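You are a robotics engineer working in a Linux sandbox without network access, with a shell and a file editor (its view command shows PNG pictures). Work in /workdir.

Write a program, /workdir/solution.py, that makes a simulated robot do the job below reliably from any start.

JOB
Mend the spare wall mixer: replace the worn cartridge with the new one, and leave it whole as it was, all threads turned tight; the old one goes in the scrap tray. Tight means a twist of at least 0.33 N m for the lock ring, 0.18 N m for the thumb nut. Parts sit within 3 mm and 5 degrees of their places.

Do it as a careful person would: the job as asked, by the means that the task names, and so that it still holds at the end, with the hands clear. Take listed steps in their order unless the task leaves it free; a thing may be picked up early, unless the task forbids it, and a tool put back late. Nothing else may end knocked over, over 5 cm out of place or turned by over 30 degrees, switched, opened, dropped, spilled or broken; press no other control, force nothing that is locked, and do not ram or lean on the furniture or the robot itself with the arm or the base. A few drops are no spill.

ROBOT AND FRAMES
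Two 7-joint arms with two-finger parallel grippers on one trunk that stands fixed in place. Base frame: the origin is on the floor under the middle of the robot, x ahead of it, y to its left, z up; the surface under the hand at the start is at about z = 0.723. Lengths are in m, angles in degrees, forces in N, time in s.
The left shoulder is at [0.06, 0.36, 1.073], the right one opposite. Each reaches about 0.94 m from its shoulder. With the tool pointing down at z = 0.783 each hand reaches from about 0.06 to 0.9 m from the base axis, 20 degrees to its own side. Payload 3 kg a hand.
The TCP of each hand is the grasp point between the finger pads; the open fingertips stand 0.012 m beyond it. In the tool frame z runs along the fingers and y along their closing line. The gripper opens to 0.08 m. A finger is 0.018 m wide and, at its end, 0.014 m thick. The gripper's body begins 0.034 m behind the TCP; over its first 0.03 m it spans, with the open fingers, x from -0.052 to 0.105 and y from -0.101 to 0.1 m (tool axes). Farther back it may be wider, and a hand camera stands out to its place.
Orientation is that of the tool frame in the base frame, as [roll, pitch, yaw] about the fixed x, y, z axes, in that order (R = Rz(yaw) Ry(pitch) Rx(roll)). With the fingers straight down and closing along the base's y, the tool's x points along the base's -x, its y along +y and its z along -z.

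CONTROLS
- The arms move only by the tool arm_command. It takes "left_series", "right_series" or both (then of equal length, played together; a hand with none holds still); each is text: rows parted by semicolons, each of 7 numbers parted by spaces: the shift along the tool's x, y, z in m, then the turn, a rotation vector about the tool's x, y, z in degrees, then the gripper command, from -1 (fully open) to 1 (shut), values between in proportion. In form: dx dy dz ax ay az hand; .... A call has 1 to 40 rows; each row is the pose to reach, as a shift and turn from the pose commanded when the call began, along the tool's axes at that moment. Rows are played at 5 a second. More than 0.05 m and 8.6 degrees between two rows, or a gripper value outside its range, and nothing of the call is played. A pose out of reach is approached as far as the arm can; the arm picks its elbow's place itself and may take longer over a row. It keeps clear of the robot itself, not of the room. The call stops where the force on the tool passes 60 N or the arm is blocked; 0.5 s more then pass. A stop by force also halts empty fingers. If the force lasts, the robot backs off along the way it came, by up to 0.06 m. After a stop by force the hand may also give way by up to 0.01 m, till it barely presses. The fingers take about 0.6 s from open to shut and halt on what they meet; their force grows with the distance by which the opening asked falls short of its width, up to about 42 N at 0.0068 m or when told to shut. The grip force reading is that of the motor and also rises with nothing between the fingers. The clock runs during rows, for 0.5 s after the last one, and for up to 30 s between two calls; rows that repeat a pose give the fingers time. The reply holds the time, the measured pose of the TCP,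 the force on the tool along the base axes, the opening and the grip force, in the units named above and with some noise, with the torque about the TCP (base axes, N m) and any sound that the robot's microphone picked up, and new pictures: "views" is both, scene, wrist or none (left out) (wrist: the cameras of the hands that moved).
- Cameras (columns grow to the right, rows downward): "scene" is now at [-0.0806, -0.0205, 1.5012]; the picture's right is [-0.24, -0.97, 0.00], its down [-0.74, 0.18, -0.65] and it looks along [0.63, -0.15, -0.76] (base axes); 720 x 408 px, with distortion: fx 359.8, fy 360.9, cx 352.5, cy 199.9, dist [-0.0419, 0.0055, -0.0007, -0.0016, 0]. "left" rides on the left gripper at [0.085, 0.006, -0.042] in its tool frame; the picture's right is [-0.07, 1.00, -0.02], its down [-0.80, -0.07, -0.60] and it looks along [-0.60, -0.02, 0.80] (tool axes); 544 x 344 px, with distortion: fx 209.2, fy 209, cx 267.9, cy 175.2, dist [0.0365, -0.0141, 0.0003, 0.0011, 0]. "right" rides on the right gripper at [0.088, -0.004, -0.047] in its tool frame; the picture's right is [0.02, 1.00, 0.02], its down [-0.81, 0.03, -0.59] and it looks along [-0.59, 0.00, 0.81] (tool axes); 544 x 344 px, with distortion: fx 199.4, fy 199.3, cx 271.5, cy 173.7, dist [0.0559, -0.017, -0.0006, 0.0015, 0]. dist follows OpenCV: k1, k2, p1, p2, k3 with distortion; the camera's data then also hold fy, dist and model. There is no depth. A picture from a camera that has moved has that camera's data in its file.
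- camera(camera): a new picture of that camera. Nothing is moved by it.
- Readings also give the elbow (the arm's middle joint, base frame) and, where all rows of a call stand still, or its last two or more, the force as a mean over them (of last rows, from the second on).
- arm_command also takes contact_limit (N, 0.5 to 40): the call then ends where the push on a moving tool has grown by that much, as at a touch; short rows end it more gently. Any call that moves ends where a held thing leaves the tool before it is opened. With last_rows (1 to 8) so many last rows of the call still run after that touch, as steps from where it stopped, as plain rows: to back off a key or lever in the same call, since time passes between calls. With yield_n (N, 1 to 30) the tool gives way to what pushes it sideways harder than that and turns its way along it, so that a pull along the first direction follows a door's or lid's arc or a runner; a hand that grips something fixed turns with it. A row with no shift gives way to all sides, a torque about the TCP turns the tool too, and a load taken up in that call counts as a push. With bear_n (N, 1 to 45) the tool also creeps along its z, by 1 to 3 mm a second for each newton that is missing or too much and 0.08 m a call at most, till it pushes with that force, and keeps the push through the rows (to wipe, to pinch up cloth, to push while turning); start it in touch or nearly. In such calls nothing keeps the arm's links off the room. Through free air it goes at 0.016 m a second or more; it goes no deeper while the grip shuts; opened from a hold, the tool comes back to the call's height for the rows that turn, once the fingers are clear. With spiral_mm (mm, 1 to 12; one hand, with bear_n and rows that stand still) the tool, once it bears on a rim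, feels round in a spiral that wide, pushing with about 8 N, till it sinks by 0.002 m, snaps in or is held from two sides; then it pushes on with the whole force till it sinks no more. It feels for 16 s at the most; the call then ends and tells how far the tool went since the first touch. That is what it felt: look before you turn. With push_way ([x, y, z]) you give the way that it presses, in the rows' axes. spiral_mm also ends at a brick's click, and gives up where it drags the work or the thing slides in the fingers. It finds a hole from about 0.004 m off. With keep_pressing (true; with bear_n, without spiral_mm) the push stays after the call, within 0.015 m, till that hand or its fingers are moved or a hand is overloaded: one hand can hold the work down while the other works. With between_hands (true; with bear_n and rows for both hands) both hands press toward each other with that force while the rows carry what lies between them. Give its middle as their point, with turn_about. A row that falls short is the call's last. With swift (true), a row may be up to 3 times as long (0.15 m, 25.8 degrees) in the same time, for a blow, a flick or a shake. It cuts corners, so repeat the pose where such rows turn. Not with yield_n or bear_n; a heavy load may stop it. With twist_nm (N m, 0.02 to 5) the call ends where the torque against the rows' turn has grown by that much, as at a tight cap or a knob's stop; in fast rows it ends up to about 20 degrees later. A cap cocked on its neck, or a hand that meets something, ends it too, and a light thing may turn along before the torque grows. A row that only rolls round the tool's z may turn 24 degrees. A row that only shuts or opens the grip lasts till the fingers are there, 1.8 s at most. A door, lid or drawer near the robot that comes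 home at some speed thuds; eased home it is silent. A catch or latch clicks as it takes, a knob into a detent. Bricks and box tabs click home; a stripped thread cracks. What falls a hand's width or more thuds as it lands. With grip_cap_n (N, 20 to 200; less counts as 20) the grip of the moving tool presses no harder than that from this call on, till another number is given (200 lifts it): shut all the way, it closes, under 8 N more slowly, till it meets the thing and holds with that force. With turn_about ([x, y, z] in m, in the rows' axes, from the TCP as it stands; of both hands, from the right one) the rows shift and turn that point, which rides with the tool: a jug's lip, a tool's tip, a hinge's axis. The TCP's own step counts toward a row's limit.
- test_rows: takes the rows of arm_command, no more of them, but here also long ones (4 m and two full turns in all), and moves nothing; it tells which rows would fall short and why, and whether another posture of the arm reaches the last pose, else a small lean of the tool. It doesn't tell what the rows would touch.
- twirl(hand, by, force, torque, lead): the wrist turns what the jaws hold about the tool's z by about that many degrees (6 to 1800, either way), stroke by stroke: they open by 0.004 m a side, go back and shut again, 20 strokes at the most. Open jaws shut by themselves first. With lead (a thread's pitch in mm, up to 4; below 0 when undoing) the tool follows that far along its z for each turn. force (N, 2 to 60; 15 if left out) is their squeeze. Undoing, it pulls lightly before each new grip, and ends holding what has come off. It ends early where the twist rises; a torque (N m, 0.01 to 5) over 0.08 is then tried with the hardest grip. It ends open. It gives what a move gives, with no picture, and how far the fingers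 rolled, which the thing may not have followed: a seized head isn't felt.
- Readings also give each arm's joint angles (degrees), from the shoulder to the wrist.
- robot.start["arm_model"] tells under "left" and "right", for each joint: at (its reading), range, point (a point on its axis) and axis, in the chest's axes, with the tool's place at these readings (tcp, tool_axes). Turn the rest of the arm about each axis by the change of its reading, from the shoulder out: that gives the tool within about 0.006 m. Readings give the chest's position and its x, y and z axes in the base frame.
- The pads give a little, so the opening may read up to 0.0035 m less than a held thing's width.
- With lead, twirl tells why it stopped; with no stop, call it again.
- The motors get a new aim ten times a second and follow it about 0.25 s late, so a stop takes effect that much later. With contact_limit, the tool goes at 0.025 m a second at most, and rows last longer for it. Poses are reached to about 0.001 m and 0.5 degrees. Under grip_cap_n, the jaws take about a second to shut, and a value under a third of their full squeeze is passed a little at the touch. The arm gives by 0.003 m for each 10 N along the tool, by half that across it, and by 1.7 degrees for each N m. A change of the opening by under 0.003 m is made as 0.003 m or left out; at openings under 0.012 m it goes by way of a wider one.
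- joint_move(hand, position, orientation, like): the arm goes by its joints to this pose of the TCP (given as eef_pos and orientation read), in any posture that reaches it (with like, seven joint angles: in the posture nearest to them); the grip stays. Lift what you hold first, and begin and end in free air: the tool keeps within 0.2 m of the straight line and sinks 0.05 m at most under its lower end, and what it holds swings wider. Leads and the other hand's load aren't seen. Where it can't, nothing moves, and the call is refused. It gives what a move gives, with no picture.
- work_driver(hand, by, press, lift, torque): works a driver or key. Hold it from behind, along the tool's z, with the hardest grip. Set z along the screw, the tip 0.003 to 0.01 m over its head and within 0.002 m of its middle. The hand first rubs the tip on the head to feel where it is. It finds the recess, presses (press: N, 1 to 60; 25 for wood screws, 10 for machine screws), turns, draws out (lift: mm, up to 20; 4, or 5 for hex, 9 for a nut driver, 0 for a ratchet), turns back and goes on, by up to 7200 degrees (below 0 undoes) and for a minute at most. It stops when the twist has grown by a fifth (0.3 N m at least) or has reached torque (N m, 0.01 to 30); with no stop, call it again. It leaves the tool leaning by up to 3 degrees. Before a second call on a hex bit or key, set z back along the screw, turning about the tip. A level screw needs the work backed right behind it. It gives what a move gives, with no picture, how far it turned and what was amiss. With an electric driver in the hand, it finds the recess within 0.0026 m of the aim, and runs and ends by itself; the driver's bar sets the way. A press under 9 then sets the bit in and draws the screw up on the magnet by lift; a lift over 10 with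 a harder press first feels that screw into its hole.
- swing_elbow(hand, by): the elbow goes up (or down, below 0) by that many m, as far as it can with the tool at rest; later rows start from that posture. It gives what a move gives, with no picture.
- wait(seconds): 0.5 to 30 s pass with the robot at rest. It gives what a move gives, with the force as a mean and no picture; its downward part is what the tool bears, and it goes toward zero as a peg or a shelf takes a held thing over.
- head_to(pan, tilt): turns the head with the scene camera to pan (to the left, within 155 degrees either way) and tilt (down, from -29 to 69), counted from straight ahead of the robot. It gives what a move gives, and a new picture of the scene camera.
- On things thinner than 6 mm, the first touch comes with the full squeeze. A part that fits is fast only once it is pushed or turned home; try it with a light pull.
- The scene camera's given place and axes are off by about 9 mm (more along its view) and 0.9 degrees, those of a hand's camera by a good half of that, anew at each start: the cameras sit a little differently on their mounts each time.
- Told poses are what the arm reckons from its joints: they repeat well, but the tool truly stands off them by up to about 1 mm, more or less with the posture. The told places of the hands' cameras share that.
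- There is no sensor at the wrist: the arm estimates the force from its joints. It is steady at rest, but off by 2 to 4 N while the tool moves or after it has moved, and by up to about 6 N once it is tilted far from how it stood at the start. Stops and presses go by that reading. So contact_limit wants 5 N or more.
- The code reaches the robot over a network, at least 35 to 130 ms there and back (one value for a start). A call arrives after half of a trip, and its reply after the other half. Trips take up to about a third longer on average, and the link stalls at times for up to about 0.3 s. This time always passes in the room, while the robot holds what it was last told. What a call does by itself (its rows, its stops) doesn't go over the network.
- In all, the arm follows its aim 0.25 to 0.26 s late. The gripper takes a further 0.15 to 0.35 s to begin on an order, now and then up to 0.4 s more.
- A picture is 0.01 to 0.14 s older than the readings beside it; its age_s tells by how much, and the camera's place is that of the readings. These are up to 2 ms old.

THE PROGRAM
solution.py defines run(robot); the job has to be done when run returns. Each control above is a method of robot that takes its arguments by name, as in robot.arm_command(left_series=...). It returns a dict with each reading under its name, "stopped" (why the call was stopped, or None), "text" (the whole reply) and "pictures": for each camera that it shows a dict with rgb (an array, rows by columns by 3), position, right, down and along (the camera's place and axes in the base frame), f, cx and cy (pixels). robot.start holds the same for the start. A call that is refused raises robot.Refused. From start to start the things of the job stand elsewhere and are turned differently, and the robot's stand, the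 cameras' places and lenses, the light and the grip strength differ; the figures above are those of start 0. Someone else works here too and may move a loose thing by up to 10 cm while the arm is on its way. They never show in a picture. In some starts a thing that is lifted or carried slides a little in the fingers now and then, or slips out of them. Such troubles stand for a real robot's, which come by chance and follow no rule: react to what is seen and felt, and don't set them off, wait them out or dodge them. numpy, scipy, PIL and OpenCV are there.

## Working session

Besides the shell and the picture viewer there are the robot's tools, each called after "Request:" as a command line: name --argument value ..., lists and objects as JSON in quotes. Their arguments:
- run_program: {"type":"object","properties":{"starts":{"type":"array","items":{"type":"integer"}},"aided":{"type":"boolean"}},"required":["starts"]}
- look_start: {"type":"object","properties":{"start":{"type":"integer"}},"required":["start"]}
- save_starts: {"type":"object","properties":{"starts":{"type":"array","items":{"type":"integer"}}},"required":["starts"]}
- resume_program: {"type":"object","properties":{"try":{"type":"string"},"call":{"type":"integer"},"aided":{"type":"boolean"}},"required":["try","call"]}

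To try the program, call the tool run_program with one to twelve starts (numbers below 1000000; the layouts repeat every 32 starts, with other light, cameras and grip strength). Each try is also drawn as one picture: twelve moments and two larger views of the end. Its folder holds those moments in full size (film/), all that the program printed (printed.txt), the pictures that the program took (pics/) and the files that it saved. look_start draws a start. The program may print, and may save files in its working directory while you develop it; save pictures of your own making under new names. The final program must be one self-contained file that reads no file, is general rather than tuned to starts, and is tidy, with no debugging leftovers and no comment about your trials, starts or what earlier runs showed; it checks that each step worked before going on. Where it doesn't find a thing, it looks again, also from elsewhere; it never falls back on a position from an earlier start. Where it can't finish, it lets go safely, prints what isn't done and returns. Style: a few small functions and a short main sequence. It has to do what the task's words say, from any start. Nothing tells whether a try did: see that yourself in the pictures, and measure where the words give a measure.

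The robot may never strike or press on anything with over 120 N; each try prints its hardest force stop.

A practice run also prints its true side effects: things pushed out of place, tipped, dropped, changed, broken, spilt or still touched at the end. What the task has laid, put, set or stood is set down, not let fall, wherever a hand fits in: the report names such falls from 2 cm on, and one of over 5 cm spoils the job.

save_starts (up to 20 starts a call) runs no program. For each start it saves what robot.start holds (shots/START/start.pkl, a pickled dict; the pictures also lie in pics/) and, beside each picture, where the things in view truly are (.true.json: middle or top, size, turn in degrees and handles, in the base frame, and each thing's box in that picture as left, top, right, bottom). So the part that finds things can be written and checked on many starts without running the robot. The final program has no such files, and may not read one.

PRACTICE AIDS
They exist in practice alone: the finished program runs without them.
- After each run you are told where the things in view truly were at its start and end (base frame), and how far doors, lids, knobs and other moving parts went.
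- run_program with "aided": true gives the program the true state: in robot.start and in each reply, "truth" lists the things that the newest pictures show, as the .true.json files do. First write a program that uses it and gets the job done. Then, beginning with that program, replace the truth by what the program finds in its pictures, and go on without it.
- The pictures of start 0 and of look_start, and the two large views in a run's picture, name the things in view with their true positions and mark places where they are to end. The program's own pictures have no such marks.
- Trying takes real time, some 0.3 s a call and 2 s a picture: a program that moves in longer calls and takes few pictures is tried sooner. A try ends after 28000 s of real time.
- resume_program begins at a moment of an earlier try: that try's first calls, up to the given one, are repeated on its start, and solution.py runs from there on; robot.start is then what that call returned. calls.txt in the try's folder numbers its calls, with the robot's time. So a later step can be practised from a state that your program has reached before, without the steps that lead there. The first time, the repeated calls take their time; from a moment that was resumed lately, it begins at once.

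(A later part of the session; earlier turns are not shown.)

```bash
cd /workdir; cat src/d_parts.py src/e_bench.py
```

```text
# ---------------------------------------------------------------- the mixer's make

# Lengths are in mm for a mixer of the usual size; the cameras measure the size of this one.
MARKS = np.array([[0, 46.35, 55], [0, -46.35, 55],  # the hot and the cold dot, then the board's screws
                  [47.4, 116.45, 16.7], [47.4, -115.55, 16.7], [-38.1, 116.45, 16.7], [-38.1, -115.55, 16.7]])
BOARD = (-52, 62), (-129, 129), (0, 16)
CASTINGS = [((-24, 24), (-24, 24), (0, 70)), ((-12, 12), (-12, 12), (0, 82)), ((-10, 10), (-86, 86), (0, 55)),
            ((-28, 28), (-104, 104), (0, 27)), ((24, 155), (-10, 95), (0, 58))]
COLLAR_TOP, STUD_TOP, SPOUT_END = 82, 134.8, 150
CARTRIDGE = [lathe((12.2, 0), (12.2, 33.1)), lathe((8.6, 33.1), (8.6, 40.8)), lathe((5.8, 40.8), (5.8, 58.3), sides=4),
             lathe((2.7, 58.3), (2.7, 72.5), sides=16), bar((-12, 2.1, 14, 19.9), (-15.8, 2.1, 14, 19.9))]
COLOURS = {
    "wood": lambda view: (view.warmth > 0.3) & (view.red > 0.08) & (view.red < 0.5),
    "red": lambda view: view.red > 0.55,
    "blue": lambda view: view.warmth < -0.4,
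    "brass": lambda view: (view.warmth > 0.6) & (view.red < 0.55),
    "brown": lambda view: (view.warmth > 0.25) & (view.red < 0.55),
    "black": lambda view: (view.light < -0.35) & (abs(view.warmth) < 0.35),
    "chrome": lambda view: abs(view.warmth) < 0.35,
}


@dataclass(eq=False)
class Part:
    name: str
    shape: Shape
    colour: str
    seat: float  # the height of its foot in the whole mixer
    holds: list  # ways to grip it: TCP over its foot, width, degrees between like grips; the first is for fitting
    keyed: bool = False  # whether it fits only one way round
    proud: float = 0.0  # how far over its seat it rests until it is screwed or pushed home
    thread: tuple = None  # pitch in mm, torque to tighten it
    pose: np.ndarray = None  # None while it is not known where or how it lies
    trace: np.ndarray = None  # where to look for it first then

    @property
    def middle(self):
        return placed(self.pose, self.shape.middle)

    @property
    def upright(self):
        return tilt_of(self.pose) < 30

    @property
    def heading(self):
        """The bearing along which it lies when it has fallen over."""
        return bearing(self.pose[:, 0 if self.name == "lever" else 2])

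    @cached_property
    def rests(self):
        """For each face that it may lie on, its poses on a level ground; the upright ones first."""
        if self.name == "lever":
            faces = [(pose(), 6), (pose(roll=180, pitch=-8), 6), *((pose(roll=roll, pitch=-5), 6) for roll in (90, -90))]
        elif self.keyed:
            faces = [(pose(), 72), (pose(pitch=90), 10)]
        else:
            faces = [(pose(), 360), (pose(pitch=90), 10), (pose(pitch=180), 360)]
        return [pose(yaw=np.arange(0, 360, step)) @ self.shape.resting(face) for face, step in faces]


def make_parts(unit):
    """The parts from the top down, and the new cartridge."""
    def part(name, solids, rims, colour, seat, ledges, proud=0.0, **more):
        palm_over_stud = (STUD_TOP - seat - proud) * unit - PALM
        holds = [(max(ledge * unit + TIPS + 1.5 * MM, palm_over_stud), width * unit, turn)
                 for ledge, width, turn in ledges]
        return Part(name, Shape(solids, rims, unit), colour, seat * unit, holds, proud=proud * unit, **more)

    blade = bar((-11, 8, 1.2, 10.2), (-77, 5.9, 0.3, 9.7), (-79.8, 3.4, 0.3, 9.7))
    stem_and_neck = [(42, 8, 90), (33.6, 17, 15)]
    return [
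        part("thumb nut", [lathe((11.7, 0), (11.7, 14.3), (10, 17.3))], [lathe((2.9, 0), sides=12)],
             "black", 123.3, [(3, 23, 15)], proud=4.5, thread=(1.0, 0.3)),
        part("lever", [lathe((13, 0), (13, 18.5), (10.7, 20)), blade], [lathe((6.1, z), sides=4) for z in (0, 20)],
             "chrome", 103.3, [(3, 26, 180)], keyed=True),
        part("cover sleeve", [lathe((25, 0), (25, 29), (23, 32.1))], [lathe((9.2, 32.1)), lathe((22, 0))],
             "chrome", 70.3, [(2, 49.5, 15)]),
        part("lock ring", [lathe((20.6, 0), (20.6, 26.3))], [lathe((8.9, 26.3)), lathe((17, 0))],
             "brass", 73, [(2, 41.3, 15)], proud=4.5, thread=(1.5, 0.5)),
        part("worn cartridge", CARTRIDGE, [], "brown", 61.5, stem_and_neck, keyed=True, proud=11.5),
        part("new cartridge", CARTRIDGE, [], "blue", 61.5, stem_and_neck, keyed=True, proud=11.5),
    ]


# ---------------------------------------------------------------- the work place

TRAY_RIM = [((x, x), (-60, 60), (28, 28)) for x in (-49, 49)] + [((-49, 49), (y, y), (28, 28)) for y in (-60, 60)]
TRAY_FLOOR, CLEARANCE = 4 * MM, 15 * MM
LANE = block((-100, -100), (-140, 140), (0, 0))  # kept free before the board, to carry parts along
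WORK_AREA = np.array([[x, y, 0] for x in np.arange(-0.24, 0.01, 0.02) for y in np.arange(-0.3, 0.31, 0.02)])


class Bench:
    """What is known of the work place, and the arms' ways through it."""

    def __init__(self, robot):
        self.robot = robot
        self.arms = [Arm(robot, "left"), Arm(robot, "right")]
        self.mixer = self.tray = self.held = self.grip = None  # grip: the held part's pose in the hand
        self.unit, self.parts = MM, []

    def seat(self, part):
        return raised(self.mixer, part.seat)

    @property
    def palm_on_stud(self):
        """The height of the TCP at which the palm meets the cartridge's stud."""
        return self.mixer[2, 3] + STUD_TOP * self.unit - PALM

    def on_mixer(self, part):
        return part.pose is not None and apart(part.pose, self.mixer) < 15 * MM

    def over_tray(self, points):
        return self.tray is not None and (abs(placed(inv(self.tray), points)[..., :2]) < [0.049, 0.06]).all(-1)

    def on_table(self, part):
        return part.pose is not None and not self.on_mixer(part) and not self.over_tray(part.middle)

    def floor(self, points):
        """These points, let down on the table, the board or the tray's floor."""
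        local = placed(inv(self.mixer), points)[..., :2] / self.unit
        low, high = np.transpose(BOARD)
        over_board = ((low[:2] < local) & (local < high[:2])).all(-1)
        height = over_board * high[2] * self.unit + self.over_tray(points) * TRAY_FLOOR
        return np.stack([points[..., 0], points[..., 1], self.mixer[2, 3] + height], -1)

    def whereabouts(self, part):
        """The part's pose or, while that is not known, the likeliest one."""
        if part.pose is not None:
            return part.pose
        lost_at = pose(*self.floor(part.trace))
        return self.seat(part) if apart(lost_at, self.mixer) < 0.06 else lost_at

    def obstacles(self, leave_out):
        points = [placed(self.mixer, block(*box) * self.unit / MM) for box in [BOARD, *CASTINGS]]
        points += [placed(self.tray, block(*box)) for box in TRAY_RIM if self.tray is not None]
        points += [placed(self.whereabouts(part), part.shape.points) for part in self.parts if part not in leave_out]
        return np.concatenate(points)

    def headroom(self, leave_out=(), margin=6 * MM):
        """A function that tells how far points stay above all that stands on the table within the margin."""
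        def cells(points):
            return tuple(np.clip((points[:, :2] + [0, 0.9]) / (3 * MM), 0, 599).astype(int).T)

        heights, solid = np.full((600, 600), self.mixer[2, 3]), self.obstacles(leave_out)
        np.maximum.at(heights, cells(solid), solid[:, 2])
        heights = ndimage.maximum_filter(heights, 2 * round(margin / (3 * MM)) + 1)
        return lambda points: points[:, 2] - heights[cells(points)]

    def safe_heights(self, way, bulk):
        """For each pose of the way, how low the hand may be with these points on it."""
        room = self.headroom([self.held])
        return np.array([hand[2, 3] - room(placed(hand, bulk)).min() + CLEARANCE for hand in pose(*way.T)])

    def travel(self, goal):
        """Takes the empty hand to the goal, high enough to pass over everything, and feels its way down."""
        arm = self.arm
        if arm.twisted:
            arm.untwist()
        level = self.safe_heights(paced(arm.way_to(goal)), arm.bulk(arm.opening)).max()
        if apart(arm.hand, goal) > 0.05:
            level = max(level, self.mixer[2, 3] + 0.11)
        if arm.hand[2, 3] < level - MM:
            arm.move(raised(arm.hand, level - arm.hand[2, 3]), 15 * MM)
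        if goal[2, 3] < level - MM:
            arm.move(raised(goal, level - goal[2, 3]))
            if arm.press(level - goal[2, 3], 12, 5 * MM):
                raise Trouble("the hand met something on its way down")
        arm.move(goal)

    def route(self, start, end):
        """The corners of the way that keeps a load lowest: round other things rather than over them."""
        within_reach = [point for point in placed(self.mixer, WORK_AREA[::2]) if self.arm.covers(point, -0.05)]
        stations = np.array([end, start, *within_reach])
        stations[:, 2] = self.mixer[2, 3] - 5 * MM
        legs = np.linspace(stations[:, None], stations, 40)
        heights = [-self.headroom([self.held], margin * MM)(legs.reshape(-1, 3)) for margin in (15, 30, 45)]
        costs = np.reshape(heights, (-1, *legs.shape[1:3])).mean(0) * (norm(legs[-1] - legs[0], axis=2) + 5 * MM)
        onward, taken = dijkstra(costs, indices=0, return_predecessors=True)[1], [1]
        while taken[-1]:
            taken.append(onward[taken[-1]])
        return stations[taken]

    def carry(self, goal):
        """Takes the held part to the goal, slowly and low over the table, so that it cannot fall far."""
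        arm, points = self.arm, self.held.shape.points / MM
        load = placed(self.grip, block(*zip(points.min(0), points.max(0))))
        ends = arm.way_to(goal @ inv(self.grip))
        route = self.route(*(placed(pose(*end), load.mean(0)) for end in ends))
        way = np.linspace(*ends, len(route))
        way[:, :3] += route - np.linspace(route[0], route[-1], len(route))
        way = paced(way)
        heights = self.safe_heights(way, np.vstack([arm.bulk(arm.opening), load]))
        way[:, 2] = ndimage.maximum_filter1d(np.maximum(heights, ends[:, 2].min()), 5)
        arm.follow(np.vstack([ends[0], way]), 11 * MM)

    def change_to(self, arm):
        if arm is not self.arm:
            self.travel(self.arm.home)
            self.arm = arm
            arm.untwist()
        if arm.mount is None:
            known = self.mixer, self.unit
            survey_mixer(self)
            self.mixer, self.unit = known

    def reach_for(self, point, short):
        """Goes on with the first arm if it gets this near the point, or else with the nearer one."""
        nearer = min(self.arms, key=lambda arm: norm(point - arm.shoulder))
        self.change_to(self.arms[0] if self.arms[0].covers(point, short) else nearer)

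    def behind(self, points):
        """How far points lie behind the end of the spout, where the leaflet may stand."""
        return placed(inv(self.mixer), points)[..., 0] - SPOUT_END * self.unit

    def drawn_in(self, hand):
        """The pose moved toward the robot until the hand is clear of the leaflet and within reach."""
        hand = pose(*-max(0, self.behind(hand[:3, 3]) + 0.115) * self.mixer[:3, 0]) @ hand
        inward = (self.arm.shoulder - hand[:3, 3]) * [0.01, 0.01, 0]
        while self.arm.stretch(hand) > ARM_LENGTH:
            hand = pose(*inward) @ hand
        while self.arm.stretch(hand) < ARM_FOLDED:
            hand = pose(x=0.01) @ hand
        return hand

    def look_from(self, hand):
        hand = self.drawn_in(hand)
        room = self.headroom()(placed(hand, self.arm.bulk(self.arm.opening))).min()
        self.travel(raised(hand, max(0, CLEARANCE - room)))
        return self.arm.look()

    def look_around(self, point):
        """Three close pictures of this point, by an arm that gets near it."""
        self.reach_for(point, 0.03)
        above = self.drawn_in(raised(pose(*point), 0.04))
        turn = np.interp(apart(above, pose(*point)), [0.04, 0.2], [90, 40])
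        turn *= np.sign(self.arm.wrist_turn(self.arm.hand) - 45 * self.arm.side)
        return [self.look_from(above @ pose(yaw=self.arm.heading(above) + way * turn)) for way in (1, -1, 0)]

    def look_about(self, first):
        """Wide pictures, one by one: of this point, then of all the table."""
        points = placed(self.mixer, [(x, y, 0) for x in (0, -0.2) for y in (-0.5, -0.25, 0, 0.25)])
        for point in [first, *sorted(points, key=lambda point: norm(point - first))]:
            self.reach_for(point, 0.15)
            above = pose(*point[:2], self.mixer[2, 3] + 0.22, bearing(self.mixer[:, 0]))
            yield self.look_from(above @ pose(x=-0.04, pitch=15))
```

```bash
cd /workdir; cat src/f_find.py
```

```text
# ---------------------------------------------------------------- finding things

MOUNT, PLACE, EVERYTHING = slice(0, 6), slice(6, 9), slice(0, 11)  # the unknowns of fit_mixer
ROUGH_TABLE = 0.723
GOOD_MATCH = 0.25


def spot_board(views):
    """The mixer's rough pose from the border of its wooden board, or None."""
    step = 5 * MM
    grid = level_grid([0.6, 0, ROUGH_TABLE + 15 * MM], 0.7, step)
    seen = np.array([view.sample(COLOURS["wood"](view), grid) for view in views])
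    wood = np.nansum(seen, 0) / np.maximum(np.isfinite(seen).sum(0), 1)
    best, found = 0.3, None
    for yaw in range(-60, 61, 3):
        local = abs(placed(pose(yaw=-yaw), level_grid(0, 0.18, step)))
        outside = np.maximum(local[..., 0] - 0.06, local[..., 1] - 0.136)
        inner, outer = (-0.025 < outside) & (outside < 0), (0.005 < outside) & (outside < 0.03)
        score = cv2.filter2D(wood, -1, inner / inner.sum() - outer / outer.sum(), borderType=cv2.BORDER_CONSTANT)
        if score.max() > best:
            best, found = score.max(), pose(*grid.reshape(-1, 3)[score.argmax(), :2], ROUGH_TABLE, yaw)
    return found


def find_mark(view, point, red, reach):
    """The pixel of a small round spot near this point that is redder, or else bluer, than its ground."""
    grid = level_grid(point, reach + 8 * MM, 0.5 * MM)
    patch = view.sample(view.red if red else -view.warmth, grid)
    if np.isnan(patch).any():
        return None
    disc = cv2.getStructuringElement(cv2.MORPH_ELLIPSE, (25, 25))
    spots = cv2.morphologyEx(cv2.GaussianBlur(patch, (0, 0), 1).astype(np.float32), cv2.MORPH_TOPHAT, disc)
    peak = (cv2.GaussianBlur(spots, (0, 0), 3) * (norm(grid - point, axis=2) < reach)).argmax()
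    labels = ndimage.label(spots > 0.4 * spots.flat[peak])[0]
    blob = labels == labels.flat[peak]
    if spots.flat[peak] < 0.2 or blob.sum() < 30:
        return None
    narrow, wide = 4 * np.sqrt(np.linalg.eigvalsh(np.cov(grid[blob][:, :2].T)))
    if wide > min(12 * MM, 1.5 * narrow):
        return None
    return view.pixels(np.average(grid[blob], 0, np.minimum(spots[blob] / spots.flat[peak] - 0.4, 0.3)))


def fit_mixer(bench, views, unknowns):
    """Fits the camera's mount and the mixer's place, turn and size to the marks. Tells whether they agree."""
    mount = np.zeros(6) if bench.arm.mount is None else bench.arm.mount
    values = np.r_[mount, numbers(bench.mixer)[:4], bench.unit / MM]

    def marks(trial):
        values[unknowns] = trial
        for view in views:
            view.remount(values[MOUNT])
        return placed(pose(*values[6:10]), MARKS * values[10] * MM)

    def misses(trial):
        points = marks(trial)
        return np.concatenate([view.pixels(points[k]) - pixel for view, k, pixel in seen] + [20 * values[MOUNT]])

    for reach, loss in [(16 * MM, "soft_l1"), (5 * MM, "cauchy"), (4 * MM, "cauchy")][unknowns == PLACE:]:
        seen = [(view, k, pixel) for k, point in enumerate(marks(values[unknowns])) for view in views
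                if (pixel := find_mark(view, point, k == 0, reach)) is not None]
        fit = least_squares(misses, values[unknowns].copy(), loss=loss, f_scale=0.5, x_scale="jac")
        agreeing = (norm(misses(fit.x)[:-6].reshape(-1, 2), axis=1) < 1).sum()
    if agreeing < 2 * len(views) + 1:
        return False
    bench.arm.mount, bench.mixer, bench.unit = values[MOUNT], pose(*values[6:10]), values[10] * MM
    return True


def survey_mixer(bench):
    """Shifted views give the mixer's size, turned and leaning ones the camera's mount."""
    middle = raised(bench.mixer, 0.05)
    heading = bench.arm.heading(middle) - bearing(middle[:, 0])
    turns = [pose(pitch=-40), pose(roll=-35), pose(roll=35),
             *pose(yaw=heading + np.array([90, 70, 0, -70, -90]), pitch=[0, -30, 0, -30, 0])]
    stands = [pose(z=0.25), pose(y=0.09, z=0.17), pose(y=-0.09, z=0.17), pose(x=-0.15, z=0.1),
              *(turn @ pose(z=0.15) for turn in turns)]
    if not fit_mixer(bench, [bench.look_from(middle @ stand) for stand in stands], EVERYTHING):
        raise Trouble("the marks on the mixer do not show")


def find_mixer(bench):
    """Finds the mixer, first in the opening pictures and else by turning the head."""
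    def pictures():
        yield bench.robot.start["pictures"]
        for arm in bench.arms:
            arm.move(arm.home)
        for pan, tilt in itertools.product((0, 25, -25), (48, 60)):
            yield bench.robot.head_to(pan=pan, tilt=tilt)["pictures"]

    for shown in pictures():
        bench.mixer = spot_board([View(picture) for picture in shown.values()])
        if bench.mixer is not None:
            bench.arms.sort(key=lambda arm: norm(bench.mixer[:3, 3] - arm.shoulder))
            bench.arm, idle = bench.arms
            idle.move(idle.home)
            try:
                return survey_mixer(bench)
            except Trouble as trouble:
                print(f"Looking again: {trouble}.")
    raise Trouble("the mixer is nowhere to be seen")


def spot_tray(bench, view):
    """The pose of the red tray if the picture shows all of it, or None."""
    grid = level_grid([*view.eye[:2], bench.mixer[2, 3] + 26 * MM], 0.4, 2 * MM)
    red = view.sample(COLOURS["red"](view), grid)
    labels = ndimage.label(ndimage.binary_opening(red > 0.5))[0]
    if not labels.any():
        return None
    blob = labels == np.bincount(labels[labels > 0]).argmax()
    centre, sides, yaw = cv2.minAreaRect(grid[blob][:, :2].astype(np.float32))
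    if min(sides) < 0.075 or max(sides) > 0.17 or np.isnan(red[ndimage.binary_dilation(blob)]).sum() > 20:
        return None
    yaw += 90 * (sides[0] > sides[1])
    return pose(*centre, bench.mixer[2, 3], wrapped(2 * yaw) / 2)


def find_tray(bench):
    first = placed(bench.mixer, [0, -0.15, 0]) if bench.tray is None else bench.tray[:3, 3]
    for view in bench.look_about(first):
        if (tray := spot_tray(bench, view)) is not None:
            bench.tray = tray
            return
    raise Trouble("the scrap tray is nowhere to be seen")


def colour_share(views, part, poses):
    """For each pose, how much of the part's body shows in its colour."""
    points = part.shape.core @ poses[:, :3, :3].transpose(0, 2, 1) + poses[:, None, :3, 3]
    seen = np.hstack([view.sample(COLOURS[part.colour](view), points) for view in views])
    return np.nansum(seen, 1) / (np.isfinite(seen).sum(1) + 1)


def likely_poses(views, part, spots, rests, alike=45):
    """Of these resting poses on these spots, the best few with their scores. They differ in place or by this turn."""
    spots = spots[colour_share(views, part, pose(*spots.T) @ rests[0]) > 0.35]
    if not len(spots):
        return
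    batches = np.array_split(pose(*spots.T), len(spots) * len(rests) // 2000 + 1)
    scores = np.concatenate([outline_score(views, part.shape, (some[:, None] @ rests).reshape(-1, 4, 4), 2)
                             for some in batches]).reshape(len(spots), -1)
    turns, least = np.linspace(0, 360, len(rests), endpoint=False), 0.7 * max(GOOD_MATCH, scores.max())
    for _ in range(4):
        spot, rest = np.unravel_index(scores.argmax(), scores.shape)
        if scores[spot, rest] > least:
            yield pose(*spots[spot]) @ rests[rest], scores[spot, rest]
        scores[np.ix_(norm(spots - spots[spot], axis=1) < 20 * MM, abs(wrapped(turns - turns[rest])) <= alike)] = 0


def turned_to_key(views, part, found, unit):
    """The pose of the new cartridge, turned to where its key shows as a pale spot."""
    poses = found @ pose(yaw=np.arange(0, 360, 3))
    scores = outline_score(views, part.shape, poses, 1)
    keys = (poses @ [-14.3 * unit, 0, 18.5 * unit, 1])[:, :3]
    for view in views:
        hidden = part.shape.hides(placed(inv(found), keys + 0.03 * (view.eye - keys)), placed(inv(found), view.eye))
        scores += ~hidden * (view.sample(view.pale_spots(), keys, 0.01) - 0.01)
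    return fit_outline(views, part.shape, poses[scores.argmax()], [MM, MM, 0, 3, 0, 0])[0]


def matches(bench, views, part, centre, fallen):
    """The fitted poses, with scores, of the part near the centre: on the mixer, upright, or fallen in any way."""
    if apart(pose(*centre), bench.mixer) < 40 * MM:
        spots = raised(bench.seat(part), np.arange(0, entry(bench, part), MM))[:, :3, 3]
        for guess, _ in likely_poses(views, part, spots, pose(yaw=bearing(bench.mixer[:, 0])) @ part.rests[0]):
            yield fit_outline(views, part.shape, guess, [MM, MM, MM, 3 * part.keyed, 1, 1])
    spots = bench.floor(level_grid(centre, 20 * MM, 2.5 * MM).reshape(-1, 3))
    for rests in part.rests if fallen else part.rests[:1]:
        for guess, _ in likely_poses(views, part, spots, rests):
            found, score = fit_outline(views, part.shape, guess, [MM, MM, 0.6 * MM, 4 * (len(rests) > 1), 0, 0])
            yield found, score
            if fallen:
                roll = 15 * (abs(found[2, 0]) < 0.5)
                leaning, score = fit_outline(views, part.shape, found, [3 * MM, 3 * MM, 4 * MM, 5, 15, roll])
                yield leaning, 0.8 * score


def measure(bench, part, guess, fallen=False):
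    """Looks closely for the part near the guessed pose. Tells whether it is there."""
    centre = np.r_[placed(guess, part.shape.middle)[:2], placed(guess, part.shape.points)[:, 2].max()]
    views = bench.look_around(centre)
    found, score = max(matches(bench, views, part, centre, fallen), key=lambda match: match[1], default=(guess, 0))
    score = min(score, 1.4 * weakest_score(views, part.shape, found))
    doubt = (1.3 if part.colour == "chrome" else 1) if fallen else 0.8
    if score < doubt * GOOD_MATCH or colour_share(views, part, found[None])[0] < 0.55:
        return False
    part.pose = found
    if part.colour == "blue" and part.upright and norm((found - bench.seat(part))[:3, 3]) > 4 * MM:
        part.pose = turned_to_key(views, part, found, bench.unit)
    return True


def sightings(bench, view, part):
    """The three likeliest poses of the part on the table, from one wide picture."""
    spots = bench.floor(level_grid(view.eye + 0.25 * view.axes[2], 0.26, 4 * MM).reshape(-1, 3))
    vacant = (bench.headroom(bench.parts)(spots) > -20 * MM) & (bench.behind(spots) < 0) & (spots[:, 0] > 0.32)
    spots = spots[vacant & (view.sample(view.busy, spots) > 0)]
    guesses = [guess for rests in part.rests for guess in likely_poses([view], part, spots, rests, 180)]
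    return [guess for guess, _ in sorted(guesses, key=lambda guess: -guess[1])[:3]]


def search(bench, part):
    """Looks for the part all over the table."""
    for view in bench.look_about(part.trace):
        if any(measure(bench, part, guess, True) for guess in sightings(bench, view, part)):
            return
    raise Trouble(f"the {part.name} is nowhere to be seen")


def locate(bench, part):
    """Finds the part: where it was left or lost, or else anywhere."""
    if part.pose is not None:
        if measure(bench, part, part.pose, not part.upright):
            return
        part.trace, part.pose = part.middle, None
    elif apart(pose(*part.trace), bench.mixer) < 0.06 and measure(bench, part, bench.seat(part)):
        return
    elif measure(bench, part, pose(*bench.floor(part.trace)), True):
        return
    search(bench, part)
```

```bash
cd /workdir; cat src/g_handle.py
```

```text
# ---------------------------------------------------------------- handling parts

PLAY = 20 * MM  # how much wider than a part the jaws open
PUSH_FIT = 49  # N to push the cartridge home or pull it out


def workable(bench, arm, hand, width, room):
    """Whether the arm gets to this pose, touching nothing and keeping off the leaflet behind the work."""
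    if not arm.reaches(hand):
        return False
    bulk = placed(hand, arm.bulk(min(width + PLAY, WIDE)))
    return room(bulk).min() > 2 * MM and bench.behind(bulk).max() < max(0, bench.behind(hand[:3, 3]) + 0.072)


def upright_grips(bench, part, fitting):
    """Hand poses around a standing part, each with the part's width and a drawback."""
    for rank, (height, width, turn) in enumerate(part.holds[:1] if fitting else part.holds):
        if bench.on_mixer(part):
            height = max(height, bench.palm_on_stud - part.pose[2, 3])
        for yaw in range(0, 1 if fitting and part.keyed else 360, turn):
            for lean in [0] if fitting else range(-40, 41, 10):
                yield part.pose @ pose(z=height + abs(lean) * 0.1 * MM, yaw=yaw, pitch=lean), width, 60 * rank


def fallen_grips(part):
    """Hand poses across the waist of a part that lies on another face, each with its width and a drawback."""
    waist = placed(part.pose, [0, 0, 0.47 * part.shape.points[:, 2].max()])
    waist[2] = max(waist[2], placed(part.pose, part.shape.points)[:, 2].min() + TIPS + 7 * MM)
    for turn in range(0, 360, 180 if part.keyed or abs(part.pose[2, 2]) < 0.7 else 30):
        level = pose(*waist, part.heading + turn)
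        width = np.ptp(placed(inv(level) @ part.pose, part.shape.hulls[0].points)[:, 1])
        for hand in level @ pose(pitch=np.arange(-30, 51, 5)):
            if placed(inv(hand) @ part.pose, part.shape.points)[:, 2].max() < PALM - MM:
                yield hand, width, 0


def choose_grip(bench, part, goals, fitting=False):
    """The easiest (arm, hand pose, width) to take the part with and hold it at one of the goals, or None."""
    room = bench.headroom([other for other in bench.parts if other is part or bench.on_mixer(other)])
    if part.upright:  # the jaws will set it straight
        axis = bench.mixer[:2, 3] if bench.on_mixer(part) else part.middle[:2]
        part.pose = pose(*axis, part.pose[2, 3], bearing((part.pose if part.keyed else bench.mixer)[:, 0]))
    grips = [(awkwardness(bench, hand) + drawback + 150 * bench.arms.index(arm), arm, hand, width)
             for hand, width, drawback in (upright_grips(bench, part, fitting) if part.upright else fallen_grips(part))
             for arm in (bench.arms[:1] if fitting else bench.arms)]
    for _, arm, hand, width in sorted(grips, key=lambda grip: grip[0]):
        ends = goals @ inv(part.pose) @ hand
        if workable(bench, arm, hand, width, room) and any(workable(bench, arm, end, width, room) for end in ends):
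            return arm, hand, width
    return None


def awkwardness(bench, hand):
    return 4 * tilt_of(hand) + abs(bearing((inv(bench.mixer) @ hand)[:, 0]))


def easiest_goal(bench, goals):
    """The pose among these that the held part is put in most easily, or None."""
    arm, room = bench.arm, bench.headroom([part for part in bench.parts if part is bench.held or bench.on_mixer(part)])
    goals = [goal for goal in goals if workable(bench, arm, raised(goal @ inv(bench.grip), 5 * MM), arm.opening, room)]
    return min(goals, key=lambda goal: awkwardness(bench, goal @ inv(bench.grip)), default=None)


def turned_round(frame, keyed=False):
    return frame @ pose(yaw=np.arange(0, 360, 360 if keyed else 15))


def room_around(bench, part):
    """A function that tells how far the part is, in some pose, from all else and from the lane."""
    solid = cKDTree(np.vstack([bench.obstacles([part]), placed(bench.mixer, LANE)])[:, :2])
    return lambda frame: solid.query(placed(frame, part.shape.points)[:, :2])[0].min()


def free_places(bench, part, arms, wanted=0.07):
    """Some places on the table before the mixer that these arms reach: near ones with the wanted room first."""
    room, places = room_around(bench, part), []
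    for x, y, _ in WORK_AREA:
        place = bench.mixer @ pose(x, y)
        if all(0.33 < norm(place[:2, 3] - arm.shoulder[:2]) < 0.72 for arm in arms) and room(place) > 0.04:
            places.append((-min(room(place), wanted), np.hypot(x + 0.05, y - 0.08), place))
    return [place for *_, place in sorted(places, key=lambda entry: entry[:2])[:40:10]]


def entry(bench, part):
    """How far above its seat the part meets the mixer."""
    return (COLLAR_TOP if len(part.holds) > 1 else STUD_TOP) * bench.unit - part.seat


def grasp(bench, part, arm, hand, width):
    bench.change_to(arm)
    above = raised(hand, placed(part.pose, part.shape.points)[:, 2].max() + TIPS + 20 * MM - hand[2, 3])
    bench.travel(above)
    arm.settle(above, MM)
    if not bench.on_mixer(part):
        if fit_outline([arm.look()], part.shape, part.pose, [MM, MM, 0, 0, 0, 0])[1] < 0.8 * GOOD_MATCH:
            raise Trouble(f"the {part.name} has moved")
    arm.jaws(width + PLAY)
    arm.press(arm.hand[2, 3] - hand[2, 3], 10, 4 * MM)
    short = arm.hand[2, 3] - hand[2, 3]
    if short > 5 * MM:
        raise Trouble(f"the fingers met something beside the {part.name}")
    arm.settle(raised(hand, max(0, short)), 0.3 * MM)
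    arm.jaws(0)
    if abs(arm.opening - width) > 4 * MM:
        raise Trouble(f"the jaws did not close on the {part.name}")


def unscrew(arm, part):
    """Turns the gripped part until a light pull lifts it."""
    start = arm.hand
    for turn in (360, 720, 360, 360, 360, 360):
        if not arm.press(-6 * MM, 10):
            return
        arm.move(start)
        arm.twirl(by=-turn, torque=0.9)
        arm.settle(start, 0.5 * MM)
        arm.jaws(0)
    raise Trouble(f"the {part.name} does not come off its thread")


def pick_up(bench, part, arm, hand, width):
    grasp(bench, part, arm, hand, width)
    hand, seated = arm.hand, bench.on_mixer(part)
    if seated and part.thread:
        unscrew(arm, part)
        part.pose[2, 3] = max(part.pose[2, 3], bench.seat(part)[2, 3] + part.proud)
    bench.held, bench.grip = part, inv(hand) @ part.pose
    if seated and part.proud and not part.thread:
        arm.push(-PUSH_FIT)
    if seated and (rise := entry(bench, part) + 5 * MM - height_over_seat(bench)) > 0:
        arm.press(-rise, 25, 4 * MM)
        if height_over_seat(bench) < entry(bench, part):
            raise Trouble(f"the {part.name} did not come away")


def height_over_seat(bench):
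    return (bench.arm.hand @ bench.grip - bench.seat(bench.held))[2, 3]


def let_go(bench):
    """Opens the jaws where they are and draws the hand up, making sure that nothing comes along."""
    arm, part = bench.arm, bench.held
    if part:
        bench.held, part.pose = None, arm.hand @ bench.grip
        if not arm.holding or tilt_of(part.pose) > 5:
            part.trace, part.pose = part.middle, None
    start, gap = arm.hand, arm.opening + PLAY / 2
    for _ in range(3):
        arm.jaws(gap)
        arm.press(arm.hand[2, 3] - start[2, 3] + 2 * MM, 6)  # strips off a light part that clings to a pad
        arm.jaws(gap + PLAY / 2)
        arm.move(raised(arm.hand, 70 * MM), 15 * MM)
        arm.jaws(0)
        if arm.opening < 3 * MM:
            break
    arm.jaws(WIDE)


def set_down(bench, goal):
    arm, into_tray = bench.arm, bench.over_tray(goal[:3, 3])
    bench.carry(raised(goal, 40 * MM if into_tray else CLEARANCE))
    bottom = (goal @ inv(bench.grip))[2, 3]
    arm.press(arm.hand[2, 3] - bottom + arm.sag + 5 * MM, 6)
    if arm.hand[2, 3] - bottom > CLEARANCE or apart(arm.hand @ bench.grip, goal) > CLEARANCE:
        raise Trouble(f"the {bench.held.name} does not get to its place")
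    let_go(bench)


def shift(bench, part, goals):
    """Moves the part into one of these poses. Tells whether there was a way to."""
    if plan := choose_grip(bench, part, goals):
        pick_up(bench, part, *plan)
        if (goal := easiest_goal(bench, goals)) is None:
            raise Trouble(f"the {part.name} cannot be put down in this grip")
        set_down(bench, goal)
    return bool(plan)


def as_it_lies(part):
    """The pose in which the part rests evenly over the origin, on the face that it lies on now."""
    points = placed(part.pose, part.shape.points)
    low, high = points.min(0), points.max(0)
    return pose() if part.upright else pose(*-(low + high)[:2] / 2, -low[2]) @ part.pose


def put_aside(bench, part, arms):
    """Moves the part to a free place, if possible with its key or blade toward the robot. Tells whether it could."""
    choices = itertools.product((part.keyed and part.upright, False), free_places(bench, part, arms))
    return any(shift(bench, part, turned_round(place, keyed) @ as_it_lies(part)) for keyed, place in choices)


def clear_around(bench, part, reach):
    """Puts aside one of the loose parts that lie this close to the part. Tells whether it could."""
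    outline = cKDTree(placed(part.pose, part.shape.points))
    gaps = {other: outline.query(placed(other.pose, other.shape.points))[0].min()
            for other in bench.parts if other is not part and bench.on_table(other)}
    for other in sorted(gaps, key=gaps.get):
        if gaps[other] < reach:
            locate(bench, other)
            if put_aside(bench, other, bench.arms[:1]):
                return True
    return False


def sweeps(bench, part):
    """Lines of hand poses along which the shut fingertips push the part toward open table, the best first."""
    solid, points = cKDTree(bench.obstacles([part])[:, :2]), placed(part.pose, part.shape.hulls[0].points)
    ways = pose(*part.middle[:2], points[:, 2].min(), bearing(bench.mixer[:, 0]) + np.arange(0, 360, 30))
    openness = [solid.query(placed(way, [0.06, 0, 0])[:2])[0] - 0.01 * way[0, 0] for way in ways]
    heights = np.arange(8 * MM, np.ptp(points[:, 2]) - 2 * MM, 2 * MM)
    for way in ways[np.argsort(openness)[:-7:-1]]:
        stations = placed(inv(way), points)[:, 0].min() + np.linspace(-20, 30, 4) * MM
        for lean, height, yaw in itertools.product((0, -15, 15, -30, 30, 45), heights, (180, 0, 90, 270)):
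            yield way @ pose(x=stations, z=height, yaw=yaw, pitch=lean) @ pose(z=TIPS)


def rake_out(bench, part):
    """Pushes a part that the jaws cannot get round away from what it lies against. Tells whether it could."""
    room = bench.headroom([part])
    for hands, arm in itertools.product(sweeps(bench, part), bench.arms):
        if not bench.on_mixer(part) and all(workable(bench, arm, hand, -PLAY, room) for hand in hands):
            bench.change_to(arm)
            bench.travel(raised(hands[0], 0.05))
            arm.jaws(0)
            bench.travel(hands[0])
            arm.play(hands, contact_limit=10)
            arm.move(raised(arm.hand, 0.06))
            arm.jaws(WIDE)
            part.trace, part.pose = hands[-1][:3, 3], None
            return True
    return False


def park(bench, part, arms):
    """Puts the part aside where these arms reach it, or else makes room to take it."""
    if not (put_aside(bench, part, arms) or clear_around(bench, part, 0.035)
            or rake_out(bench, part) or clear_around(bench, part, 0.12)):
        raise Trouble(f"there is no way to take the {part.name} and put it down")


def tip_over(bench, part):
    """Turns a fallen part on to its next face, or else moves it to where there is room for that."""
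    level, tips = pose(yaw=part.heading), [(80, 0), (75, 0), (75, 8), (70, 8), (65, 8)]  # degrees, mm over the table
    if part.name == "lever":
        level, tips = level @ pose(yaw=90), [(55, 48), (50, 40)]
    places = free_places(bench, part, bench.arms[:1], 0.13)[:2]
    for (angle, height), place in itertools.product([*tips, (0, 0)], places):
        turns = pose(pitch=min(angle, tilt_of(part.pose)) * np.array([1, -1]))
        tipped = min(level @ turns @ inv(level) @ part.pose, key=tilt_of)
        if shift(bench, part, turned_round(raised(place, height * MM)) @ part.shape.resting(tipped)):
            return
    park(bench, part, bench.arms)


def free_hand(bench):
    """After a mishap: a part that is still held and not on the mixer goes on the table."""
    arm, part = bench.arm, bench.held
    if part and arm.holding:
        bench.grip = raised(bench.grip, -arm.sag)
        part.pose = arm.hand @ bench.grip
        if not bench.on_mixer(part) or height_over_seat(bench) > entry(bench, part) - 5 * MM:
            goals = [goal for place in free_places(bench, part, [arm]) for goal in turned_round(place)]
            if (goal := easiest_goal(bench, goals @ as_it_lies(part))) is None:
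                raise Trouble(f"there is no room to put the {part.name} down")
            return set_down(bench, goal)
    let_go(bench)
```

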